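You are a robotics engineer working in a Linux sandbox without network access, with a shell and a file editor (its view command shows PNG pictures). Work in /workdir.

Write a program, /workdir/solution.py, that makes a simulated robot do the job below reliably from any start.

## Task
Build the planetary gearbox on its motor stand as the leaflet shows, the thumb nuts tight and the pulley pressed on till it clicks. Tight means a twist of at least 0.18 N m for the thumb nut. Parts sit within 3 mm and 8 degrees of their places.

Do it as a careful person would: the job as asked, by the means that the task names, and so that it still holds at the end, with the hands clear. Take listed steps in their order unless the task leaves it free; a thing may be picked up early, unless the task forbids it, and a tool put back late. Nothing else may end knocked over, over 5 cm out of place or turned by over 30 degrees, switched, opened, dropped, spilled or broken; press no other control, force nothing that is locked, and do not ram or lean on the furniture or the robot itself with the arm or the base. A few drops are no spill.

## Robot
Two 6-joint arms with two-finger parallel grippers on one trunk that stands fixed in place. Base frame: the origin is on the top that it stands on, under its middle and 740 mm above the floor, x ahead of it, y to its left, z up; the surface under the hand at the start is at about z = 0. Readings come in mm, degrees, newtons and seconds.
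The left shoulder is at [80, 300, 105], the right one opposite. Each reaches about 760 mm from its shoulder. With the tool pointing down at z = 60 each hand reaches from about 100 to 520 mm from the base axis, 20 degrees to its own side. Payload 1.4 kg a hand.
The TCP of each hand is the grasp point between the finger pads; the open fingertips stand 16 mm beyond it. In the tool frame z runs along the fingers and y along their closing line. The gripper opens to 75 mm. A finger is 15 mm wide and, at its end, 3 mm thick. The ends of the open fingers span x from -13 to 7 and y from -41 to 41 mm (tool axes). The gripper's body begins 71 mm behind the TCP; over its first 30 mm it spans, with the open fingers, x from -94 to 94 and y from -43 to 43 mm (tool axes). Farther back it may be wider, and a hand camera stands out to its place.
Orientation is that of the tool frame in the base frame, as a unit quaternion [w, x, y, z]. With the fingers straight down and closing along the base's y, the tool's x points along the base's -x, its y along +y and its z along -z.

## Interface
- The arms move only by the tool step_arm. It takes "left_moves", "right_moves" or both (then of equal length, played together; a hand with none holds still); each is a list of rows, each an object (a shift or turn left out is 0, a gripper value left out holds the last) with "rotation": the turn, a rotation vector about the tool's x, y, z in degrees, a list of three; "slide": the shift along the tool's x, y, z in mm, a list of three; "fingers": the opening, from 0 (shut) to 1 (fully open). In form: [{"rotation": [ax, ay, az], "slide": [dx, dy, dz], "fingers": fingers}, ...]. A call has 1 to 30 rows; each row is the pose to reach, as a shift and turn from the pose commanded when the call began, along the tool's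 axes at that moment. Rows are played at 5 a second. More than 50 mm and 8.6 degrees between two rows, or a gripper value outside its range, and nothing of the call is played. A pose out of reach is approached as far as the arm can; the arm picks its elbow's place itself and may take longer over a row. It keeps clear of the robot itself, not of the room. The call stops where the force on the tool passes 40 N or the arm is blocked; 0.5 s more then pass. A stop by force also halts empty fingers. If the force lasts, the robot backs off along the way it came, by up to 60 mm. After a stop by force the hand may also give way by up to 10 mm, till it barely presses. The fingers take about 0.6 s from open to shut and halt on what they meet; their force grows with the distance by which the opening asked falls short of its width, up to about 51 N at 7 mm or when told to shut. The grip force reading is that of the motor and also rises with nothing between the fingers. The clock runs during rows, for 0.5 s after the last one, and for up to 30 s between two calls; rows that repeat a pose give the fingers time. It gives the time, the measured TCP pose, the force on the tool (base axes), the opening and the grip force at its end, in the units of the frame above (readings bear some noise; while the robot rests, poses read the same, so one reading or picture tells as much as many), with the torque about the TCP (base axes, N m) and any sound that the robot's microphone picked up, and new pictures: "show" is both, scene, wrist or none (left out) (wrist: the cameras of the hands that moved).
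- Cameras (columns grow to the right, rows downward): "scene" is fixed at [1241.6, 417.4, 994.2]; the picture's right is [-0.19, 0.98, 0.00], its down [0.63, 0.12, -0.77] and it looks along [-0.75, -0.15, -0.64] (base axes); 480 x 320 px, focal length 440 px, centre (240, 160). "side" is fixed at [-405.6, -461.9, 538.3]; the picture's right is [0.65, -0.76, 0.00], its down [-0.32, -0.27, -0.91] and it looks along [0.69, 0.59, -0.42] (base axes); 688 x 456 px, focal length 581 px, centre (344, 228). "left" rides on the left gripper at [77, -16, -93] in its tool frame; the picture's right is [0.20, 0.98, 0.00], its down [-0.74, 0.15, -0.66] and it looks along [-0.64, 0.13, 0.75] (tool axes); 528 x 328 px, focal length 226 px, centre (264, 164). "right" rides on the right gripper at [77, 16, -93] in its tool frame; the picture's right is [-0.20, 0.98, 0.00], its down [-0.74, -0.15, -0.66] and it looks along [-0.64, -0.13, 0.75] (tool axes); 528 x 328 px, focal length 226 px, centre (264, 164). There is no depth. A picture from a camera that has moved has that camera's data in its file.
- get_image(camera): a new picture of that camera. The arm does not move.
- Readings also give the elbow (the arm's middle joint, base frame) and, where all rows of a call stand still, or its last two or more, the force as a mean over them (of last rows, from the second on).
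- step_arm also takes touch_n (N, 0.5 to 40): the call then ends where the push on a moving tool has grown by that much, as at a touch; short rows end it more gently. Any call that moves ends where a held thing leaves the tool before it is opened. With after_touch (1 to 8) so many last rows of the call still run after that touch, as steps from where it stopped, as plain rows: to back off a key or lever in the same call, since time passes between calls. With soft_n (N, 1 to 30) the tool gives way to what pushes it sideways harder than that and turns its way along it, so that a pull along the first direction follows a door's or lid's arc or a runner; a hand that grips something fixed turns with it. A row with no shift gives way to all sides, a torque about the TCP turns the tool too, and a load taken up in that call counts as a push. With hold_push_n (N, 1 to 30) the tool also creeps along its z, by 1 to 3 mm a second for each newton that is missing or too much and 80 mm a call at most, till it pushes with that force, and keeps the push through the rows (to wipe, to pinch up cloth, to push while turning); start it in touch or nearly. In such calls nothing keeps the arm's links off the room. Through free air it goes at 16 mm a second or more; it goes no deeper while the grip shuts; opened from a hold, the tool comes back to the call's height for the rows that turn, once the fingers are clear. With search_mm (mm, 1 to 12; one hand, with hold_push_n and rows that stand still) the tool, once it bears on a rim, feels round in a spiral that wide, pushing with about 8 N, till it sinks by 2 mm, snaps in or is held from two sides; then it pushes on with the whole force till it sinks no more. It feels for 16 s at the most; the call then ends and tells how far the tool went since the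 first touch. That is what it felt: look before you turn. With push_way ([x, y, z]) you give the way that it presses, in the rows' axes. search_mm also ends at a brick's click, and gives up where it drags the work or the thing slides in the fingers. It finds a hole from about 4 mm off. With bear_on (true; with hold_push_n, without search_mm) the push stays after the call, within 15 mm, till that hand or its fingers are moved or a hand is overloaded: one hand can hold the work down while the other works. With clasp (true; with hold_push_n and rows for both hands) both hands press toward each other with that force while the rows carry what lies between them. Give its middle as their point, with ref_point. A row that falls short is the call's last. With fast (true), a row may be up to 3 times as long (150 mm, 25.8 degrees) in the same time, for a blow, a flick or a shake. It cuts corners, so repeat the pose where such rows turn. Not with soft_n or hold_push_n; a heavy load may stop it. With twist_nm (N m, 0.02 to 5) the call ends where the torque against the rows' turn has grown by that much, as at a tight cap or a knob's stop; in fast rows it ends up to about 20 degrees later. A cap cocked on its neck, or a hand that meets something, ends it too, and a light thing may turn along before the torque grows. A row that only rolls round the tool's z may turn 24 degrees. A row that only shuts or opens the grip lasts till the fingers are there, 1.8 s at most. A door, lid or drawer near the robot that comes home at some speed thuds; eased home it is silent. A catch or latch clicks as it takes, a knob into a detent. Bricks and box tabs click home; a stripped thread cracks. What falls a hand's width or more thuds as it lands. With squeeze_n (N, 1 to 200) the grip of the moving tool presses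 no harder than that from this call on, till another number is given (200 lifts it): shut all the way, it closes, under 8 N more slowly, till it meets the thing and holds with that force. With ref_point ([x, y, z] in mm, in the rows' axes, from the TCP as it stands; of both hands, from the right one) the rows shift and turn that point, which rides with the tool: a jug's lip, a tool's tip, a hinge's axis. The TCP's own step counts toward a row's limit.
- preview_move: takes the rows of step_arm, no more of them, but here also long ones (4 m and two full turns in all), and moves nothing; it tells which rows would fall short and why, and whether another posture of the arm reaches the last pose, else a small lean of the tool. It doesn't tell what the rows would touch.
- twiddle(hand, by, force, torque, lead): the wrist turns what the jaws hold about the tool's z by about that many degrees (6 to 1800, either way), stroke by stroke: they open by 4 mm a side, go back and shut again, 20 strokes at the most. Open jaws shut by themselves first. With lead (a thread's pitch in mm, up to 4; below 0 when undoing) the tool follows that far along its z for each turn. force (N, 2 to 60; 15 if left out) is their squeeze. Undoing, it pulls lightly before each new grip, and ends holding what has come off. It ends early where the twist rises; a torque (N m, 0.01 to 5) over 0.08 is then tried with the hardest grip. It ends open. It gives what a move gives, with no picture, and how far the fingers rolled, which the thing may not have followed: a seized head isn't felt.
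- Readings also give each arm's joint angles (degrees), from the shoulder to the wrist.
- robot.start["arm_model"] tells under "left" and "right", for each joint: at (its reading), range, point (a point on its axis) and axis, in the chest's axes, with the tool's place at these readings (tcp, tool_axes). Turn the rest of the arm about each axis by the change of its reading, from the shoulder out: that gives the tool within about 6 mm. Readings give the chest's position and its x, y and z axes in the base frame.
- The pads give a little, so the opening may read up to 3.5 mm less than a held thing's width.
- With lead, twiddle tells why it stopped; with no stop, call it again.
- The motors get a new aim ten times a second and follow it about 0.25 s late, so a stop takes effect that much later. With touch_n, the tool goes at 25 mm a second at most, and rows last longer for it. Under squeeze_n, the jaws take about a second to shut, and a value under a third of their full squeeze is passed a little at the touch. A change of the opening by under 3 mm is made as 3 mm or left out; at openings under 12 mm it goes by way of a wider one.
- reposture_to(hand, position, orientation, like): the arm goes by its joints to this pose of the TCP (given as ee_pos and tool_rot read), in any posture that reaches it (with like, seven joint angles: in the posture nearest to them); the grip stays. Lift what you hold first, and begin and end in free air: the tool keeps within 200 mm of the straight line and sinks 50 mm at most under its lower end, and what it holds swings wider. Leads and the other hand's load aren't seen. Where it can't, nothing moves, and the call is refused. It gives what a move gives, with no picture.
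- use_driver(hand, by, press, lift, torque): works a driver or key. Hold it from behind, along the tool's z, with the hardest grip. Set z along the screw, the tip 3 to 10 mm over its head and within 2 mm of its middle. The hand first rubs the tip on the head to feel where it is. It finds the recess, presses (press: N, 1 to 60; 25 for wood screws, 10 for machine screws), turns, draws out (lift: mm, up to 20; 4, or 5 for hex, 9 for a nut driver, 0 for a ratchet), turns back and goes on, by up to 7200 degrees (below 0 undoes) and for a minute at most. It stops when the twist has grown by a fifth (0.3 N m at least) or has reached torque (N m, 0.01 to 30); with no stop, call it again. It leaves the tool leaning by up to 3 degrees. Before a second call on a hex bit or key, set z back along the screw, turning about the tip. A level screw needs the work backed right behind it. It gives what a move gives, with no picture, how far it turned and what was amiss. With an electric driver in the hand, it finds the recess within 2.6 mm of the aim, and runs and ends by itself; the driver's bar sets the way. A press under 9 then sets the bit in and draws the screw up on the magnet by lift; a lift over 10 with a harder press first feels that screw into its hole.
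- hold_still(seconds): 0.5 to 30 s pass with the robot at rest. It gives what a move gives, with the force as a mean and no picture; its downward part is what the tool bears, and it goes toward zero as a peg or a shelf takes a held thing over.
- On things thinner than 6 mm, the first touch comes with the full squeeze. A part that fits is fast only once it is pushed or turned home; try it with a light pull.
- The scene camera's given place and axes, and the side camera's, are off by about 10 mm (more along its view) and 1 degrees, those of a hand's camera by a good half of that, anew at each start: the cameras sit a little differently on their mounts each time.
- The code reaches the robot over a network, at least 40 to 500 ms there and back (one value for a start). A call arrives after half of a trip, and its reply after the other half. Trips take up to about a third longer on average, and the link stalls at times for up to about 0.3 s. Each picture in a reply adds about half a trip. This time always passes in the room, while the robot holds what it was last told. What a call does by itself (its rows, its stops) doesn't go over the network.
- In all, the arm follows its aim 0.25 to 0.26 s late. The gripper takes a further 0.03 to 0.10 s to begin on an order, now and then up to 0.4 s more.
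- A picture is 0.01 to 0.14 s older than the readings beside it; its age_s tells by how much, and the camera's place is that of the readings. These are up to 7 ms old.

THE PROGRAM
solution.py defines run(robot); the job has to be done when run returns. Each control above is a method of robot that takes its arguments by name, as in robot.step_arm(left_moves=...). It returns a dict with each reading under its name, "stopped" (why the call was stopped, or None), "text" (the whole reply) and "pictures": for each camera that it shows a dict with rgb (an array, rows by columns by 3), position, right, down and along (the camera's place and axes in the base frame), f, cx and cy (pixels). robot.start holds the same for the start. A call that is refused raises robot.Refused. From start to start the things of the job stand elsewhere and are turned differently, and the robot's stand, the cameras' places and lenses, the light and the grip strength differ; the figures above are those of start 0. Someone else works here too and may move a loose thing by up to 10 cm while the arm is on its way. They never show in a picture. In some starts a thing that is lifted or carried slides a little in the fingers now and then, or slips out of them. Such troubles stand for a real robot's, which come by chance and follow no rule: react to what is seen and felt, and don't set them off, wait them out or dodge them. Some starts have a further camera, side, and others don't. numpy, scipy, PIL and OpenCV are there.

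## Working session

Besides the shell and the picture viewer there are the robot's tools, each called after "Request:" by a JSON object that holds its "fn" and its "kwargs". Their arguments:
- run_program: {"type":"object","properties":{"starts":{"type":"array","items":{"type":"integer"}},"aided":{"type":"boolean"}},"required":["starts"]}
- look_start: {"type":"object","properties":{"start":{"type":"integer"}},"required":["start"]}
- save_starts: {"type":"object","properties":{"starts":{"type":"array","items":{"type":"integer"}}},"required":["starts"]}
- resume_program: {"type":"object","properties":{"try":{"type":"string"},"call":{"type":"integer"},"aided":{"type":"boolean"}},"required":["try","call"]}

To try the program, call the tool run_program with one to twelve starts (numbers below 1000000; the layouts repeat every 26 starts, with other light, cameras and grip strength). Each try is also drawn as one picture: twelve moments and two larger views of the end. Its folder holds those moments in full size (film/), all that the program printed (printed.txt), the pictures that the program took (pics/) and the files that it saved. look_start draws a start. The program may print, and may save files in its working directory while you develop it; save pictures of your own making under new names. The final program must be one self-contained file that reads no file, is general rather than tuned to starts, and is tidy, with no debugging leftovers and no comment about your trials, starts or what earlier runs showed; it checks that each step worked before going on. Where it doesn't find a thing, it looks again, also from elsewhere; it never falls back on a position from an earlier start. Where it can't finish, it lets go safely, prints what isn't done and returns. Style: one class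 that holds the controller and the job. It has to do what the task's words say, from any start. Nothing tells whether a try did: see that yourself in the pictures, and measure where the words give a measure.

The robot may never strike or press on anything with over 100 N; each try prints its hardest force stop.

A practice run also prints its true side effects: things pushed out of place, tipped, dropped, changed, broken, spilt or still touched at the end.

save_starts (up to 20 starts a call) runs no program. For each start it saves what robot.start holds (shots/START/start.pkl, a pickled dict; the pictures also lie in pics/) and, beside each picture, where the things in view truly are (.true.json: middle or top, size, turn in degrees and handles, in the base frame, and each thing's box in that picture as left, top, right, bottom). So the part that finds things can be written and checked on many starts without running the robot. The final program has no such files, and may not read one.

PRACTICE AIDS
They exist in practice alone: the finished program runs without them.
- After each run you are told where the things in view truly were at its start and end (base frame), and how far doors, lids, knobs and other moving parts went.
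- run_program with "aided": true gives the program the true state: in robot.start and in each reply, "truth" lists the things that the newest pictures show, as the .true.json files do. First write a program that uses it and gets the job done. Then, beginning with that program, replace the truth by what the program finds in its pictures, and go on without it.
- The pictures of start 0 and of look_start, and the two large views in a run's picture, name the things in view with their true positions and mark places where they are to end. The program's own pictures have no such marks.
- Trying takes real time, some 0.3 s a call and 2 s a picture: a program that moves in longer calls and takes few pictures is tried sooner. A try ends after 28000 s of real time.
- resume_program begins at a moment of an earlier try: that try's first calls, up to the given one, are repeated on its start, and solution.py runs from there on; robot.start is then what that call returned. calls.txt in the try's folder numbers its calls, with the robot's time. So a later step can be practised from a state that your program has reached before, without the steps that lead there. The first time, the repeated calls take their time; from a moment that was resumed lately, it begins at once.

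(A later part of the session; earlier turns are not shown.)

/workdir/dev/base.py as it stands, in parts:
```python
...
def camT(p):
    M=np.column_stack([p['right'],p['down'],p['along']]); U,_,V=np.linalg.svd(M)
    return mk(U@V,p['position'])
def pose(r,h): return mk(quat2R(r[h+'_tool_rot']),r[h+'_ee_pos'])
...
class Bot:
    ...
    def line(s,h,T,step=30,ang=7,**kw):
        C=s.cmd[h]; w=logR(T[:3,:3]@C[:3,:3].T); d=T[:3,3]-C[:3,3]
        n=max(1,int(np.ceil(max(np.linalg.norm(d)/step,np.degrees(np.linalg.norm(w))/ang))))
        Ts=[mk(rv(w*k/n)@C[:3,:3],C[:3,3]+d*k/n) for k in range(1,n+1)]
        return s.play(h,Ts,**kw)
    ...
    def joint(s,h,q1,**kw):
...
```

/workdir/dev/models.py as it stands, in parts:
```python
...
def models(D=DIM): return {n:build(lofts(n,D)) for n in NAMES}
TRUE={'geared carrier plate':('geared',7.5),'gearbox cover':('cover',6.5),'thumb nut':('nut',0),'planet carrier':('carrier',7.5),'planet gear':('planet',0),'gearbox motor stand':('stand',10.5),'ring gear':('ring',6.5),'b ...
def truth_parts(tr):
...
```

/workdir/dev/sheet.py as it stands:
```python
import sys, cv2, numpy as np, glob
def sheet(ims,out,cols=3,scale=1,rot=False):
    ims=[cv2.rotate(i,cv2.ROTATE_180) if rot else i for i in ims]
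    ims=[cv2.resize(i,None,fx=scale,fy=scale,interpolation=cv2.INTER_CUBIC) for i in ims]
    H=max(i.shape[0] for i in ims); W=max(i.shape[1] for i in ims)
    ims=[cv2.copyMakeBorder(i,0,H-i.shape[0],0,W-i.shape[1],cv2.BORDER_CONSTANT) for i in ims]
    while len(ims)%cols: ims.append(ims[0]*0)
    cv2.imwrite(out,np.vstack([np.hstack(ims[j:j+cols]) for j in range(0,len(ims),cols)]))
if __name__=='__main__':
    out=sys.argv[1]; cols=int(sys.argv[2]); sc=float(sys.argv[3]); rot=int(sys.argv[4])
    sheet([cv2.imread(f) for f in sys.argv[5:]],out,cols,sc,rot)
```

View /workdir/view/a.png

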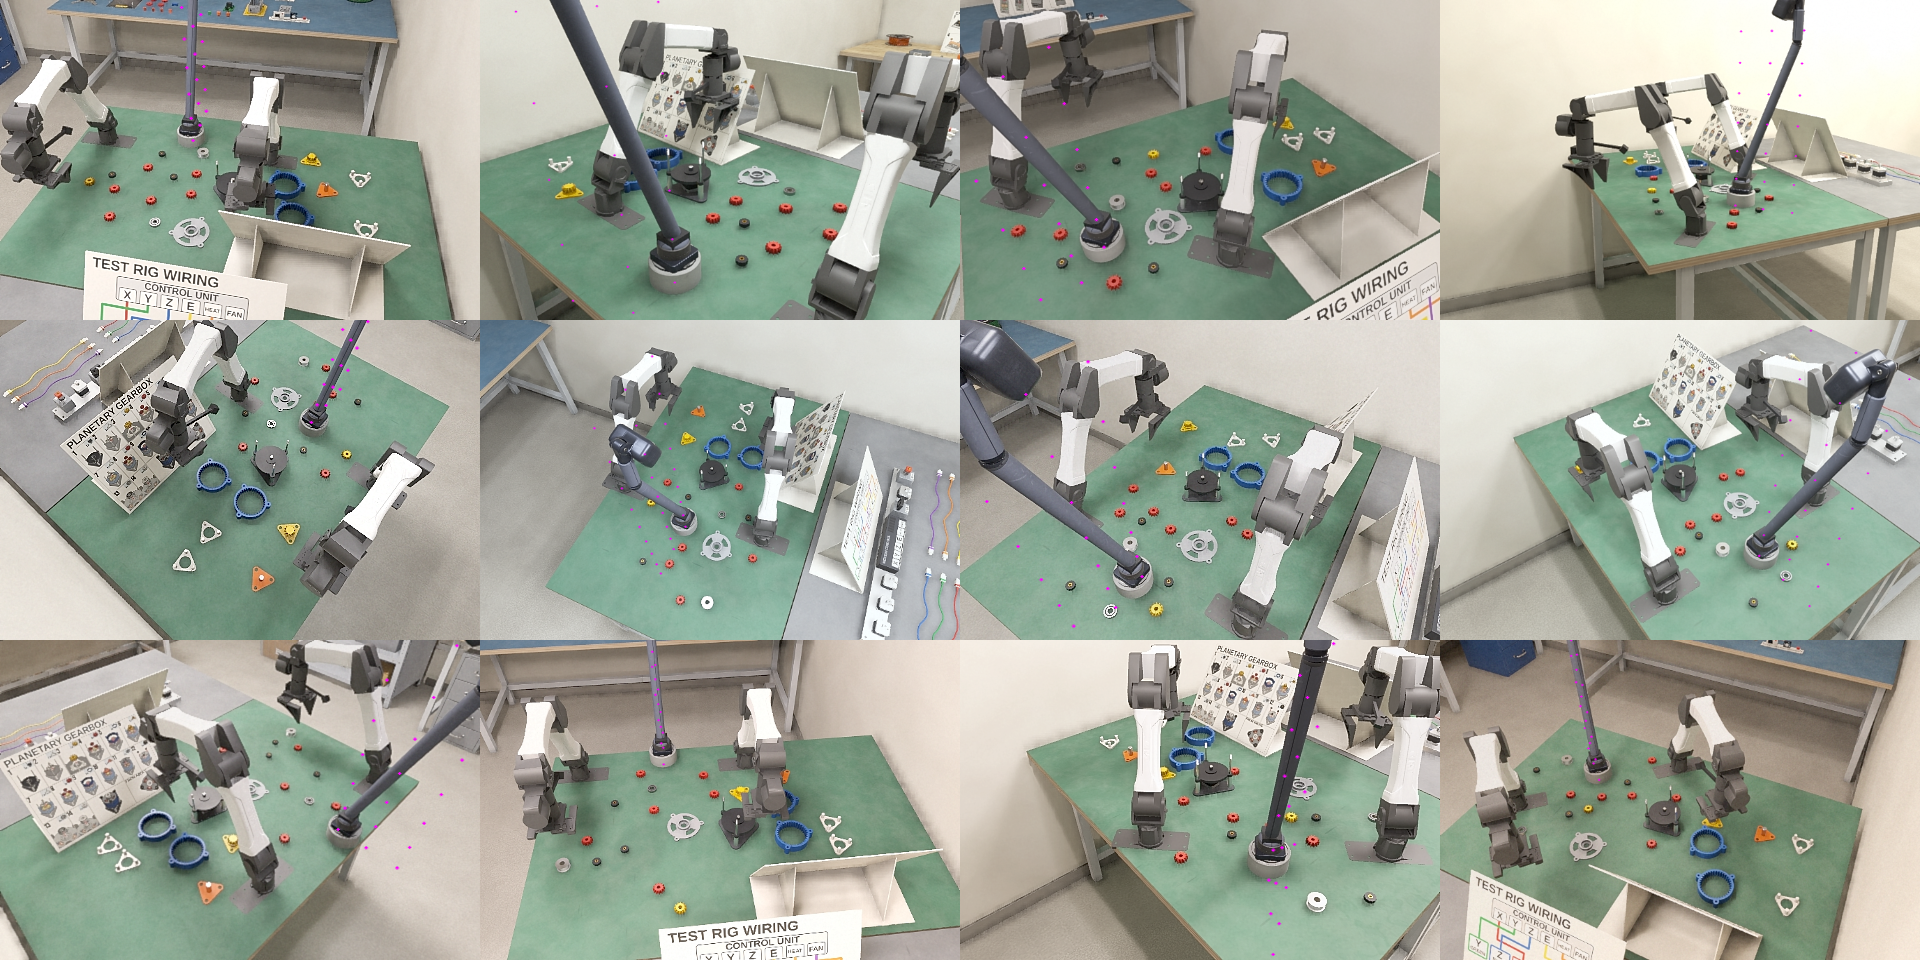

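```bash
mkdir -p /workdir/src; cd /workdir/src; cat > a_head.py <<'E'
"""Builds the planetary gearbox on its motor stand.

The hand cameras find the parts by colour and measure them by fitting edge
models. One Kalman filter holds the places of all parts and the errors of both
arms. Lengths are in mm, joint angles in degrees, small turns in radians.
"""
import itertools
from types import SimpleNamespace as Record

import cv2
import numpy as np
from scipy.sparse.csgraph import dijkstra
from scipy.spatial import cKDTree
from scipy.spatial.transform import Rotation

cv2.setNumThreads(1)

# ---------------------------------------------------------------- poses


def unit(v):
    return v / (np.linalg.norm(v, axis=-1, keepdims=True) + 1e-12)


def length(v):
    return np.linalg.norm(v, axis=-1)


def wrap(angle, period):
    return (angle + period / 2) % period - period / 2


def cross_matrix(v):
    return np.cross(np.eye(3), np.asarray(v)[..., None, :])


def pose(step):
    """The pose of a shift and a rotation vector, or the poses of many."""
    step = np.array(step, float)
    T = np.zeros(step.shape[:-1] + (4, 4))
    T[..., :3, :3] = Rotation.from_rotvec(step.reshape(-1, 6)[:, 3:]).as_matrix().reshape(T.shape[:-2] + (3, 3))
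    T[..., :3, 3] = step[..., :3]
    T[..., 3, 3] = 1
    return T


def place(x=0., y=0., z=0., yaw=0.):
    x, y, z, yaw = np.broadcast_arrays(x, y, z, yaw)
    return pose(np.stack([x, y, z, 0 * x, 0 * x, np.radians(yaw)], -1))


def axes_pose(axes, origin):
    U, _, V = np.linalg.svd(np.transpose(axes))
    T = place(*origin)
    T[:3, :3] = U @ V
    return T


inv = np.linalg.inv


def gap(A, B):
    """The shift and rotation vector from pose A to pose B, in A's axes."""
    D = inv(A) @ B
    turn = Rotation.from_matrix(D[..., :3, :3].reshape(-1, 3, 3)).as_rotvec()
    return np.concatenate([D[..., :3, 3], turn.reshape(D.shape[:-2] + (3,))], -1)


def apply(T, points):
    return points @ np.swapaxes(T[..., :3, :3], -1, -2) + T[..., None, :3, 3]


def adjoint(T):
    R = T[:3, :3]
    return np.block([[R, cross_matrix(T[:3, 3]) @ R], [np.zeros((3, 3)), R]])


def yaw_of(T):
    return np.degrees(np.arctan2(T[..., 1, 0], T[..., 0, 0]))


def tilt_of(T):
    return np.degrees(np.arccos(np.clip(T[..., 2, 2], -1, 1)))


def spread(*sigmas):
    """Variances of three shifts (mm) and three turns (degrees)."""
    return np.r_[sigmas[:3], np.radians(sigmas[3:])] ** 2


def polar(radius, angle):
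    return np.stack([radius * np.cos(np.radians(angle)), radius * np.sin(np.radians(angle))], -1)

E
cat > b_shapes.py <<'E'

# ---------------------------------------------------------------- the parts

THIRDS = np.array([0., 120., 240.])
STUDS, PINS = polar(58, THIRDS), polar(30, THIRDS)
DECK, STAGE, STUD_TOP = 56., 24.5, 122.
MAT, PLAIN, RED, ORANGE, YELLOW, BLUE = range(6)


def circle(radius, at=(0, 0), n=36):
    return polar(radius, np.arange(n) * 360 / n) + at


def threefold(outline):
    return np.vstack([outline @ place(yaw=a)[:2, :2].T for a in THIRDS])


def triangle(reach, corner):
    return threefold(polar(corner, np.linspace(-60, 60, 9)) + (reach, 0))


def lugged_disc():
    return threefold(np.vstack([polar(8.05, np.linspace(-90, 90, 11)) + STUDS[0],
                                polar(53, np.linspace(8.74, 111.26, 28))]))


def loft(rings, hole=False, blind=False, creased=True, weight=1.):
    """A solid or a hole through stacked outlines; weight tells how well its edges show."""
    return Record(rings=np.array(rings, float), hole=hole, blind=blind, creased=creased, weight=weight)


def prism(outline, *heights, **options):
    return loft([np.c_[outline, np.full(len(outline), z)] for z in heights], **options)


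def post(radius, at, foot, top, chamfer, n=24, **options):
    profile = (radius, foot), (radius, top - chamfer), (radius - chamfer, top)
    return loft([np.c_[circle(r, at, n), np.full(n, z)] for r, z in profile], **options)


def teeth(count, root, tip, widths, foot, top, turn=0., weight=0.6):
    def section(z, narrowing, slope):
        side = np.array([[r, -w / 2 * narrowing, z + slope * k] for r, w, k in
                         zip((root, (root + tip) / 2, tip), widths, (0, 0.5, 1))])
        return np.vstack([side, side[::-1] * (1, -1, 1)])[::1 if tip > root else -1]
    rings = np.array([section(foot, 0.1, 1.4), section(foot + 1.8, 1, 0),
                      section(top - 1.8, 1, 0), section(top, 0.1, -1.4)])
    return [loft(apply(place(yaw=turn + 360 * i / count), rings), creased=False, weight=weight)
            for i in range(count)]


def gear(foot, top):
    return [prism(circle(12), foot, top)] + teeth(12, 12, 17.05, (3.7, 2.9, 1.7), foot, top)


def holed_plate():
    return [prism(triangle(30, 9.2), 0, 4)] + [prism(circle(5.05, p, 24), 0, 4, hole=True) for p in PINS]


def stud_holes(top):
    return [prism(circle(3.3, s, 16), 0, top, hole=True) for s in STUDS]


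def across(width, height, turns, at=(0, 0), cost=0.):
    """Grips: the middle, the fingertips' height, the turn of the closing line, the width and a cost."""
    return [(*at, height, turn, width, cost) for turn in turns]


def catalogue():
    """Every kind of part: its solids, colour, number, period of symmetry and grips."""
    any_way, tooth_gaps = np.arange(0, 360, 15), np.arange(15, 360, 30)
    arc = np.linspace(-26.6, 26.6, 4)
    window = np.vstack([polar(42.85, arc), polar(21, arc[::-1])])
    return {
        'stand': Record(
            colour=PLAIN, count=1, period=120, grips=[],
            lofts=[prism(triangle(58, 16), 0, 6, weight=0.5), prism(circle(30), 6, 48, weight=0),
                   prism(lugged_disc(), 48, DECK), prism(circle(17.7), DECK, DECK + 4.3)]
            + [prism(circle(7, s, 24), 6, 48, weight=0.3) for s in STUDS]
            + [post(2.85, s, DECK, STUD_TOP, 0.8, weight=0.6) for s in STUDS]),
        'shaft': Record(
            colour=PLAIN, count=0, period=60, grips=[],
            lofts=[post(5.5, (0, 0), 0, 12, 1, n=6)]),
        'carrier': Record(
            colour=PLAIN, count=2, period=120,
            lofts=[prism(triangle(30, 9.2), 0, 4.2), prism(circle(18.15, n=48), 0, 4.2, hole=True)]
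            + [post(4.85, p, 4.2, 23, 1.3, creased=False) for p in PINS],
            grips=[g for a, p in zip(THIRDS, PINS) for g in
                   across(61.7, 11, (a + 90, a + 270), -p / 2) + across(9.7, 9, any_way[::2], p, cost=3)]),
        'sun': Record(
            colour=YELLOW, count=1, period=60, grips=across(33.5, 4.5, tooth_gaps),
            lofts=gear(0, 14) + [prism(circle(5.82, n=6), 0, 14, hole=True, weight=1.5)]),
        'planet': Record(
            colour=RED, count=6, period=30, grips=across(33.5, 4.5, tooth_gaps),
            lofts=gear(0, 14) + [prism(circle(5.05, n=24), 0, 14, hole=True)]),
        'ring': Record(
            colour=BLUE, count=2, period=120,
            lofts=[prism(lugged_disc(), 0, STAGE), prism(circle(47.9, n=72), 0, STAGE, hole=True, weight=0.5)]
            + stud_holes(STAGE) + teeth(36, 47.9, 43, (4.8, 3.6, 1.9), 0, STAGE, weight=0.2),
            grips=[g for a in range(5, 360, 10) if abs(wrap(a, 120)) > 20
                   for g in across(11, 14.5, (a, a + 180), polar(47.7, a))]),
        'geared plate': Record(
            colour=YELLOW, count=1, period=120, grips=across(33.5, 12.5, tooth_gaps),
            lofts=holed_plate() + [prism(circle(17.9, n=48), 4, 8.5, weight=0.4)] + gear(8.5, 23.5)),
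        'output plate': Record(
            colour=ORANGE, count=1, period=120, grips=across(14, 18, any_way),
            lofts=holed_plate() + [post(7, (0, 0), 4, 35.7, 1, creased=False)]),
        'cover': Record(
            colour=PLAIN, count=1, period=120, grips=across(42, 6.5, any_way),
            lofts=[prism(lugged_disc(), 0, 5), prism(circle(21, n=48), 5, 13),
                   prism(circle(16.2, n=48), 5, 13, hole=True, blind=True), prism(circle(8.85), 0, 5, hole=True)]
            + stud_holes(5) + [prism(window @ place(yaw=a + 60)[:2, :2].T, 0, 5, hole=True) for a in THIRDS]),
        'nut': Record(
            colour=PLAIN, count=3, period=0, grips=across(25.5, 3.5, any_way),
            lofts=[prism(circle(7.1), 0, 4.3, weight=0.2), prism(circle(12.7), 4.3, 13.2),
                   prism(circle(4.6, n=16), 13.2, 13.3, weight=1.5),
                   prism(circle(3.2, n=16), 0, 13.3, hole=True, weight=1.5)]),
        'bearing': Record(
            colour=PLAIN, count=1, period=0, grips=across(32, 3, any_way),
            lofts=[prism(circle(16.05, n=48), 0, 9), prism(circle(13.25), 8.9, 9, hole=True),
                   prism(circle(9.95), 8.9, 9), prism(circle(7.35), 0, 9, hole=True)]),
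        'pulley': Record(
            colour=PLAIN, count=1, period=0, grips=across(40, 3, any_way),
            lofts=[prism(circle(20.1, n=48), 0, 1.5), prism(circle(17, n=48), 1.5, 16.5, weight=0.3),
                   prism(circle(20.1, n=48), 16.5, 18), prism(circle(7.35), 0, 18, hole=True)]),
    }


def edge_model(lofts, step=1.5):
    """Points on the edges of the solids, with their direction and the normals of both faces."""
    rows = []
    for solid in lofts:
        S = solid.rings[:, ::-1] if solid.hole else solid.rings
        N = np.roll(S, -1, 1)
        walls = unit(np.cross(N[:-1] - S[:-1] + N[1:] - S[1:], S[1:] - S[:-1] + N[1:] - N[:-1]))
        up = np.zeros_like(walls[:1]) + (0, 0, 1)
        faces = np.concatenate([up if solid.blind else -up, walls, up])
        for rim, group in (1, (S, N, faces[:-1], faces[1:])), (0, (S[:-1], S[1:], np.roll(walls, 1, 1), walls)):
            A, B, one, other = (x.reshape(-1, 3) for x in group)
            crease = ((one * other).sum(1) < 0.8) & bool(solid.creased and rim)
            size = length(B - A)
            count = np.maximum(1, np.round(size / step)).astype(int)
            weight = solid.weight * np.minimum(size / count / step, 1) * np.where(one[:, 2] < -0.99, 0.5, 1)
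            i = np.repeat(np.arange(len(A)), count * (size > 0.3) * (weight > 0))
            t = (np.arange(len(i)) - np.searchsorted(i, i) + 0.5) / count[i]
            rows.append(np.c_[A[i] + (B - A)[i] * t[:, None], unit(B - A)[i], one[i], other[i], crease[i], weight[i]])
    E = np.vstack(rows)
    return Record(points=E[:, :3], ways=E[:, 3:6], one=E[:, 6:9], other=E[:, 9:12],
                  crease=E[:, 12] > 0, weights=E[:, 13])


def build_shape(kind):
    """Adds to a catalogue entry its edges, half-millimetre voxels, surface and top faces."""
    shape = Record(**vars(kind), **vars(edge_model(kind.lofts)))
    corners = np.vstack([solid.rings.reshape(-1, 3) for solid in kind.lofts])
    shape.low, shape.high = corners.min(0) - 1, corners.max(0) + 1
    shape.radius, shape.height = length(corners[:, :2]).max(), corners[:, 2].max()
    shape.hull = np.vstack([solid.rings[:, ::2].reshape(-1, 3) for solid in kind.lofts if not solid.hole])
    V = np.zeros(np.ceil((shape.high - shape.low) * 2).astype(int)[::-1], np.uint8)
    for solid in kind.lofts:
        levels = solid.rings[:, :, 2].mean(1)
        for k, z in enumerate(shape.low[2] + (np.arange(len(V)) + 0.5) / 2):
            if levels[0] <= z < levels[-1]:
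                j = np.searchsorted(levels, z, 'right') - 1
                t = (z - levels[j]) / (levels[j + 1] - levels[j])
                outline = (solid.rings[j] * (1 - t) + solid.rings[j + 1] * t - shape.low)[:, :2]
                cv2.fillPoly(V[k], [np.round((outline * 2 - 0.5) * 16).astype(np.int32)], int(not solid.hole), shift=4)

    def core(voxels, size=3):
        inner = np.array([cv2.erode(layer, np.ones((size, size), np.uint8)) for layer in voxels])
        inner[1:-1] &= inner[:-2] & inner[2:]
        return inner

    coarse = np.ascontiguousarray(V[::2, ::2, ::2])
    surface = np.argwhere(coarse > core(coarse))[:, ::-1] + shape.low + 0.25
    shape.tree = cKDTree(surface)
    shape.sparse = surface[np.unique(np.floor(surface / 7), axis=0, return_index=True)[1]]
    top = (len(coarse) - coarse[::-1].argmax(0)) * coarse.any(0)
    top = top.astype(np.uint8)
    flat = np.argwhere((top > 0) & (cv2.erode(top, np.ones((3, 3))) == top))
    flat = flat[::len(flat) // 150 + 1]
    shape.skin = np.c_[flat[:, ::-1], top[tuple(flat.T)]] + shape.low + 0.25
    shape.voxels = core(V).view(bool)
    return shape


def hidden(shape, points, eye):
    """Which of the points the shape hides from the eye, all in the shape's frame."""
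    rays = unit(eye - points)
    rays = np.where(np.abs(rays) < 1e-6, 1e-6, rays)
    a, b = (shape.low - points) / rays, (shape.high - points) / rays
    enter, leave = np.maximum(np.minimum(a, b).max(1), 0.6), np.maximum(a, b).min(1)
    result = np.zeros(len(points), bool)
    i = np.nonzero(leave > enter)[0]
    if len(i):
        samples = np.linspace(0, 1, int(min((leave - enter)[i].max() / 0.9 + 2, 110)))
        t = (enter[i, None] + (leave - enter)[i, None] * samples).astype(np.float32)
        start, way = np.float32(2 * (points[i] - shape.low)), np.float32(2 * rays[i])
        cells = [np.clip((start[:, c, None] + way[:, c, None] * t).astype(np.int32), 0, shape.voxels.shape[2 - c] - 1)
                 for c in (2, 1, 0)]
        result[i] = shape.voxels[tuple(cells)].any(1)
    return result

E
cat > c_hand.py <<'E'

# ---------------------------------------------------------------- the robot

JOINTS = [0, 1, 3, 4, 5, 6]
FRICTION = np.array([0.3, 0.8, 0.5, 0.6, 0.75, 0.45])  # degrees of command that a joint ignores
FULL_OPENING = 75.
DOWN = np.diag([-1., 1., -1., 1.])
# Sections of a finger in the tool frame: z, back and front x, inner and outer y.
FINGER = np.array([[-63, -84.4, 0.0, 3.9, 29.3], [-51, -67.0, 4.4, 3.2, 25.1], [-36, -51.2, 6.4, 2.4, 17.1],
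                   [-21, -37.5, 6.0, 1.3, 11.0], [-9, -26.7, 5.5, 0.6, 7.0], [-1, -19.8, 5.8, 0.2, 5.6],
                   [5, -14.2, 5.8, 0, 4.5], [10, -9.7, 5.9, 0, 3.6], [15, -5.0, 5.8, 0, 2.7]])
TIP = np.array([0.4, 0., 15.])
PINCH = np.array([-1.5, 0., 10.])
# Spheres (x, y, z, radius) round the gripper's body, and round the mast between the arms.
GRIPPER = np.array([[-44, 0, -130, 42], [-44, 0, -90, 32], [25, 0, -115, 16]]
                   + [[x, y, -82, 22] for x in (-74, -44, -12) for y in (-28, 0, 28)], float)
MAST = np.array([[*p, 25, 27] for p in circle(27, n=8)] + [[0, 0, 75, 45]]
                + [[-0.3 * (z - 70), 0, z, 30] for z in range(110, 660, 25)], float)


def finger_rings(opening):
    rings = np.array([[[back, inner, z], [front, inner, z], [front, outer, z], [back, 0.8 * outer + 0.2 * inner, z]]
                      for z, back, front, inner, outer in FINGER]) + (0, opening / 2, 0)
    return rings, (rings * (1, -1, 1))[:, ::-1]


def finger_spheres(opening):
    """Points on both fingers' surfaces, closer together towards the tips."""
    spheres = []
    for z in np.r_[np.arange(-63, -20, 7), np.arange(-16, 0, 4), 3, 6, 9, 12, 15]:
        back, front, inner, outer = (np.interp(z, FINGER[:, 0], FINGER[:, c]) for c in range(1, 5))
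        radius = (outer - inner) / 2
        middle = opening / 2 + inner + radius
        row = np.linspace(back + radius, front - radius, int((front - back) / (radius + 1.5)) + 1)
        spheres += [[x, side * middle, min(z, TIP[2] - radius), radius] for x in row for side in (-1, 1)]
    return np.array(spheres)


def tool_grips(shape, tilts):
    """The tool's poses in a part's frame for all its grips, each leant about the closing line."""
    corners = finger_rings(0)[0].reshape(-1, 3)
    grips = []
    for tilt in tilts:
        lean = DOWN @ pose([0, 0, 0, 0, -np.radians(tilt), 0]) @ place(*-PINCH)
        lowest = apply(lean, corners)[:, 2].min()
        grips += [Record(T=place(x, y, z - lowest, turn - 90) @ lean, width=width, tilt=tilt,
                         cost=cost + (tilt / 20) ** 2) for x, y, z, turn, width, cost in shape.grips]
    return grips


def chain(arm, q):
    """How each link is displaced from the arm model's posture, at joint angles q."""
    angle = np.radians(q - arm.at)[..., None, None]
    R = np.eye(3) + np.sin(angle) * arm.cross + (1 - np.cos(angle)) * (arm.cross @ arm.cross)
    T = np.zeros(R.shape[:-2] + (4, 4))
    T[..., :3, :3], T[..., 3, 3] = R, 1
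    T[..., :3, 3] = arm.pivots - (R @ arm.pivots[..., None])[..., 0]
    for j in range(1, 6):
        T[..., j, :, :] = T[..., j - 1, :, :] @ T[..., j, :, :]
    return T


def joint_twists(arm, links, about):
    """How the point about moves and the tool turns for a radian of each joint."""
    axes = (links[..., :3, :3] @ arm.axes[..., None])[..., 0]
    pivots = (links[..., :3, :3] @ arm.pivots[..., None])[..., 0] + links[..., :3, 3]
    return np.swapaxes(np.concatenate([np.cross(axes, about[..., None, :] - pivots), axes], -1), -1, -2)


def solve_joints(arm, goals, q, low, high, firmness=200., rounds=25):
    """Joint angles for tool poses, begun at q, and by how much they miss; firmness weighs the turn."""
    q = np.clip(np.broadcast_to(q, goals.shape[:-2] + (6,)), low, high)
    weights = np.array([1, 1, 1, firmness, firmness, firmness])
    for _ in range(rounds):
        links = chain(arm, q)
        T = links[..., 5, :, :] @ arm.home
        miss = (T[..., :3, :3] @ gap(T, goals).reshape(q.shape[:-1] + (2, 3, 1))[..., 0].swapaxes(-1, -2))
        miss = miss.swapaxes(-1, -2).reshape(q.shape) * weights
        if np.abs(miss).max() < 0.01:
            break
        J = joint_twists(arm, links, T[..., :3, 3]) * weights[:, None]
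        pull = (miss[..., None, :] @ J)[..., 0, :]
        J = J * ~(((q <= low) & (pull < 0)) | ((q >= high) & (pull > 0)))[..., None, :]
        Jt = np.swapaxes(J, -1, -2)
        damping = (20 + 10 * length(miss))[..., None, None] * np.eye(6)
        step = np.degrees(np.linalg.solve(Jt @ J + damping, Jt @ miss[..., None]))[..., 0]
        q = np.clip(q + step / np.maximum(1, np.abs(step).max(-1, keepdims=True) / 25), low, high)
    return q, length(miss)

E
cat > d_vision.py <<'E'

# ---------------------------------------------------------------- pictures


def make_view(picture):
    """A picture with what the edge fits need of it."""
    image = cv2.GaussianBlur(picture['rgb'].astype(np.float32), (0, 0), 0.6)
    gx, gy = cv2.Sobel(image, -1, 1, 0, scale=1 / 8), cv2.Sobel(image, -1, 0, 1, scale=1 / 8)
    xx, xy, yy = (gx * gx).sum(2), (gx * gy).sum(2), (gy * gy).sum(2)
    grain = np.dstack([xx - yy, 2 * xy]) / (xx + yy + 1e-3)[..., None]
    return Record(image=image, grain=grain, contrast=np.sqrt(xx + yy), focal=picture['f'],
                  centre=np.array([picture['cx'], picture['cy']]) - 0.5, free=np.ones(image.shape[:2], bool),
                  told=axes_pose([picture['right'], picture['down'], picture['along']], picture['position']))


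def colour_labels(view, mat):
    """Labels each pixel by its colour beside the mat's; also gives the mat's colour in this picture."""
    logs = np.log(cv2.GaussianBlur(view.image, (0, 0), 0.6) + 12)
    chroma = logs[..., ::2] - logs[..., 1:2]
    greenish = (chroma.sum(2) < -0.2) & (chroma[..., 0] < -0.08) & (chroma[..., 1] < 0.08) & view.free
    if greenish.mean() > 0.05:
        mat = np.median(chroma[greenish], 0)
    cast = (mat[0] - mat[1] + 0.4 * -mat.sum()) / 2
    red, blue = chroma[..., 0] - cast, chroma[..., 1] + cast
    labels = np.where(red + blue < 0.45 * mat.sum(), MAT, PLAIN).astype(np.uint8)
    labels[(blue > 0.08) & (blue - red > 0.4)] = BLUE
    warm = (red - blue > 0.4) & (red > -0.1)
    hue = blue / np.minimum(blue - red, -0.01)
    labels[warm] = np.where(hue > 0.78, YELLOW, ORANGE)[warm]
    labels[(red > 0.2) & (hue < 0.35)] = RED
    return labels, mat


def project(view, points):
    return points[..., :2] / np.maximum(points[..., 2:], 1) * view.focal + view.centre


def in_sight(view, points):
    """Which points of the camera's frame fall on the free part of the picture, and their pixels."""
    height, width = view.free.shape
    pixels = np.round(project(view, points))
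    inside = (points[..., 2] > 15) & (pixels > 2).all(-1) & (pixels < (width - 3, height - 3)).all(-1)
    column, row = np.moveaxis((pixels * inside[..., None]).astype(int), -1, 0)
    return inside & view.free[row, column], (row, column)


def outline_mask(view, groups, grow=0):
    """The pixels within the convex outline of each group of points of the camera's frame."""
    mask = np.zeros(view.free.shape, np.uint8)
    for points in groups:
        pixels = np.round(np.clip(project(view, points), -3000, 3000)).astype(np.int32)
        cv2.fillConvexPoly(mask, cv2.convexHull(pixels), 1)
    return cv2.dilate(mask, np.ones((2 * grow + 1,) * 2, np.uint8)) > 0


def unhidden(view, T, points, blockers):
    """The indices of the points of a part at T that are in sight and behind none of the blockers."""
    i = np.nonzero(in_sight(view, apply(T, points))[0])[0]
    for shape, B in blockers:
        back = inv(B)
        i = i[~hidden(shape, apply(back @ T, points[i]), back[:3, 3])]
    return i


def contour(shape, T, every=1):
    """The indices of the model's edge points that face the camera as an outline or a crease."""
    rays = unit(inv(T)[:3, 3] - shape.points)
    one, other = (shape.one * rays).sum(1) > 0, (shape.other * rays).sum(1) > 0
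    showing = ((one ^ other) | (shape.crease & one)) & (np.abs((shape.ways * rays).sum(1)) < 0.95)
    return np.nonzero(showing)[0][::every]


def edge_pixels(view, T, points, ways):
    """Where edge points lie in the picture, and their normals there."""
    pixels = project(view, apply(T, points))
    along = unit(project(view, apply(T, points + 0.1 * ways)) - pixels)
    return pixels, along[:, ::-1] * (1, -1)


def doubled(normals):
    return np.c_[normals[:, 0] ** 2 - normals[:, 1] ** 2, 2 * normals[:, 0] * normals[:, 1]]


def shift_scores(view, pixels, normals, weights, reach):
    """How well edges lie on those of the picture, for every shift up to reach."""
    if not hasattr(view, 'edges'):
        strength = view.contrast / (view.contrast + 8) * view.free
        view.edges = cv2.GaussianBlur(view.grain * np.float32(strength[..., None]), (0, 0), 1)
    low = np.floor(pixels.min(0)).astype(int)
    size = np.ceil(pixels.max(0)).astype(int) - low + 1
    template = np.zeros((size[1], size[0], 2), np.float32)
    np.add.at(template, tuple(np.round(pixels - low).astype(int).T[::-1]), doubled(normals) * weights[:, None])
    padded = cv2.copyMakeBorder(view.edges, *[reach] * 4, cv2.BORDER_CONSTANT)
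    window = padded[low[1]:low[1] + size[1] + 2 * reach, low[0]:low[0] + size[0] + 2 * reach]
    return cv2.matchTemplate(window, template, cv2.TM_CCORR) / weights.sum()


def fit_edges(view, T, points, ways, weights, prior, prior_info, widths):
    """Moves the pose T till the edge points lie on the picture's edges, matching within ever fewer pixels."""
    rows = np.arange(len(points))
    for width in widths:
        pixels, normals = edge_pixels(view, T, points, ways)
        steps = np.arange(-np.ceil(2.5 * width) - 1, np.ceil(2.5 * width) + 1.01, 0.5)
        x, y = np.float32(pixels.T[..., None] + normals.T[..., None] * steps)
        profile = cv2.remap(view.image, x, y, cv2.INTER_CUBIC, borderMode=cv2.BORDER_REPLICATE)
        slope = length(profile[:, 2:] - profile[:, :-2])
        before, peak, after = slope[:, :-2], slope[:, 1:-1], slope[:, 2:]
        is_peak = (peak >= before) & (peak > after)
        offsets = steps[2:-2] + is_peak * 0.25 * (before - after) / np.minimum(before - 2 * peak + after, -1e-6)
        agreement = (cv2.remap(view.grain, x, y, cv2.INTER_LINEAR)[:, 2:-2] * doubled(normals)[:, None]).sum(2)
        strength = is_peak * peak ** 2 / (peak ** 2 + 60) * np.clip(0.2 + agreement, 0, 1)
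        seen = apply(T, points)
        pull = (np.c_[normals, -(normals * seen[:, :2]).sum(1) / seen[:, 2]] * view.focal / seen[:, 2:]) @ T[:3, :3]
        J = np.c_[pull, np.cross(points, pull)]
        step, away = np.zeros(6), gap(prior, T)
        for _ in range(4):
            misses = offsets - (J @ step)[:, None]
            liking = strength * np.exp(-0.5 * (misses / width) ** 2)
            best = (liking * np.minimum(peak, 60) ** 0.5).argmax(1)
            trust = weights * liking[rows, best]
            info, force = (J.T * trust) @ J, J.T @ (trust * misses[rows, best])
            change = np.linalg.solve(info + prior_info, force - prior_info @ (away + step))
            step += change
        T = T @ pose(step)
    away = gap(prior, T)
    return Record(T=T, info=info, force=force - info @ change, score=trust.sum() / weights.sum(),
                  surprise=away @ prior_info @ away)


def finger_edges(opening, eye):
    """The fingers' outline as seen from the eye: points and directions in the tool frame."""
    model = edge_model([loft(rings[1:], creased=False) for rings in finger_rings(opening)], 2.)
    i = contour(model, place(*-eye))
    i = i[model.points[i, 2] > FINGER[1, 0] + 0.1]
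    return model.points[i], model.ways[i]


def find_mount(shots, told):
    """The camera's pose on the tool, from pictures of the fingers at known openings."""
    def outline(view, opening, T):
        points, ways = finger_edges(opening, inv(T)[:3, 3])
        i = in_sight(view, apply(T, points))[0]
        return points[i], ways[i], np.ones(i.sum())

    trials = []
    for depth in range(-27, 28, 3):
        T, scores = place(z=depth) @ inv(told), 0
        for view, opening in shots:
            points, ways, weights = outline(view, opening, T)
            scores = scores + shift_scores(view, *edge_pixels(view, T, points, ways), weights * (points[:, 2] > -35), 34)
        shift = (np.array(np.unravel_index(scores.argmax(), scores.shape))[::-1] - 34) * T[2, 3] / view.focal
        trials.append((scores.max(), place(*shift) @ T))
    T = max(trials, key=lambda trial: trial[0])[1]
    to_camera = adjoint(inv(told))
    prior_info = to_camera.T @ np.diag(1 / spread(4, 4, 9, 0.4, 0.4, 0.4)) @ to_camera
    for width in 4, 3, 2, 1.5, 1, 0.8, 0.8:
        fits = [fit_edges(view, T, *outline(view, opening, T), T, 1e9 * np.eye(6), [width]) for view, opening in shots]
        T = T @ pose(np.linalg.solve(sum(f.info for f in fits) + prior_info,
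                                     sum(f.force for f in fits) - prior_info @ gap(inv(told), T)))
    return inv(T)


def mask_hand(view, mount, opening):
    """Takes the gripper out of the free part of a hand camera's picture."""
    groups = [rings[k:k + 2].reshape(-1, 3) for rings in finger_rings(opening) for k in range(len(FINGER) - 1)]
    groups.append(np.array(list(itertools.product((-96, 12), (-70, 70), (-100, -57))), float))
    view.free &= ~outline_mask(view, [apply(inv(mount), points) for points in groups], 2)

E
cat a_head.py b_shapes.py c_hand.py d_vision.py > /workdir/dev/lib.py; cd /workdir; python3 - <<'E'
import sys,time,pickle; sys.path.insert(0,'dev')
from lib import *
from sheet import sheet
np.set_printoptions(precision=2,suppress=True)
t=time.time(); S={k:build_shape(v) for k,v in catalogue().items()}; print(time.time()-t,{k:(len(s.points),s.tree.n,len(s.sparse),len(s.skin)) for k,s in S.items()}, len(finger_spheres(30)))
PAL=np.array([[60,110,60],[200,200,200],[0,0,255],[0,128,255],[0,255,255],[255,60,0]],np.uint8); ims=[]
for i in(2,6,10,11,14,17):
    d=pickle.load(open(f'shots/{i}/start.pkl','rb'))
    v=make_view(d['pictures']['scene']); L,m=colour_labels(v,np.array([-.3,-.13])); print(i,m); ims.append(cv2.resize(PAL[L],(528,328),interpolation=0))
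    for h in('left','right'):
        v=make_view(d['pictures'][h]); q=d[h+'_tool_rot']; T=place(*d[h+'_ee_pos']); T[:3,:3]=Rotation.from_quat(q[1:]+q[:1]).as_matrix()
        t=time.time(); X=find_mount([(v,75)],inv(T)@v.told); mask_hand(v,X,75); L,m=colour_labels(v,m); print(gap(inv(T)@v.told,X)*[1,1,1,57,57,57],m,time.time()-t)
        im=PAL[L]//2+d['pictures'][h]['rgb'][:,:,::-1]//2; im[~v.free]//=3; ims.append(im)
sheet(ims,'view/a.png',3,0.9,0)
E
```

```text
0.382779598236084 {'stand': (7527, 59635, 1087, 149), 'shaft': (114, 541, 8, 44), 'carrier': (1875, 6608, 107, 145), 'sun': (1674, 4120, 64, 117), 'planet': (1836, 4116, 64, 123), 'ring': (9924, 34876, 508, 141), 'geared plate': (2763, 10035, 166, 140), 'output plate': (1323, 7861, 106, 145), 'cover': (2517, 19934, 233, 150), 'nut': (676, 2190, 32, 117), 'bearing': (888, 2636, 52, 114), 'pulley': (1560, 5824, 98, 129)} 200
2 [-0.25 -0.2 ]
[-6.25  5.11 -5.22  0.06 -0.07 -0.12] [-0.31 -0.16] 0.20505404472351074
[-1.02  0.5   9.3  -0.24 -0.04  0.03] [-0.26 -0.17] 0.21017718315124512
6 [-0.22 -0.17]
[ 3.88  4.9   3.86 -0.1   0.21 -0.54] [-0.25 -0.21] 0.18905377388000488
[-8.46 -4.67 -0.78 -0.4  -0.23  0.13] [-0.24 -0.17] 0.19156861305236816
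10 [-0.34 -0.13]
[-6.65 -0.26 -8.3   0.42 -0.    0.38] [-0.35 -0.12] 0.21425604820251465
[ 2.56 -3.82 -2.91 -0.47 -0.11 -0.26] [-0.32 -0.13] 0.19888687133789062
11 [-0.22 -0.14]
[-0.31  0.39 -0.41  0.12 -0.01 -0.62] [-0.24 -0.18] 0.20840167999267578
[-5.17  1.09 -2.79  0.   -0.35 -0.49] [-0.22 -0.16] 0.21323180198669434
14 [-0.22 -0.16]
[ 1.92  2.06  5.08 -0.48  0.38  0.35] [-0.29 -0.12] 0.2058725357055664
[ 1.89 -7.8  -9.08  0.17  0.27 -0.24] [-0.21 -0.15] 0.20294547080993652
17 [-0.23 -0.17]
[-3.19 -1.92  0.51 -0.41  0.16  0.24] [-0.25 -0.16] 0.21258306503295898
[ 1.42  0.23 -0.98 -0.    0.16 -0.07] [-0.29 -0.13] 0.21241378784179688
```

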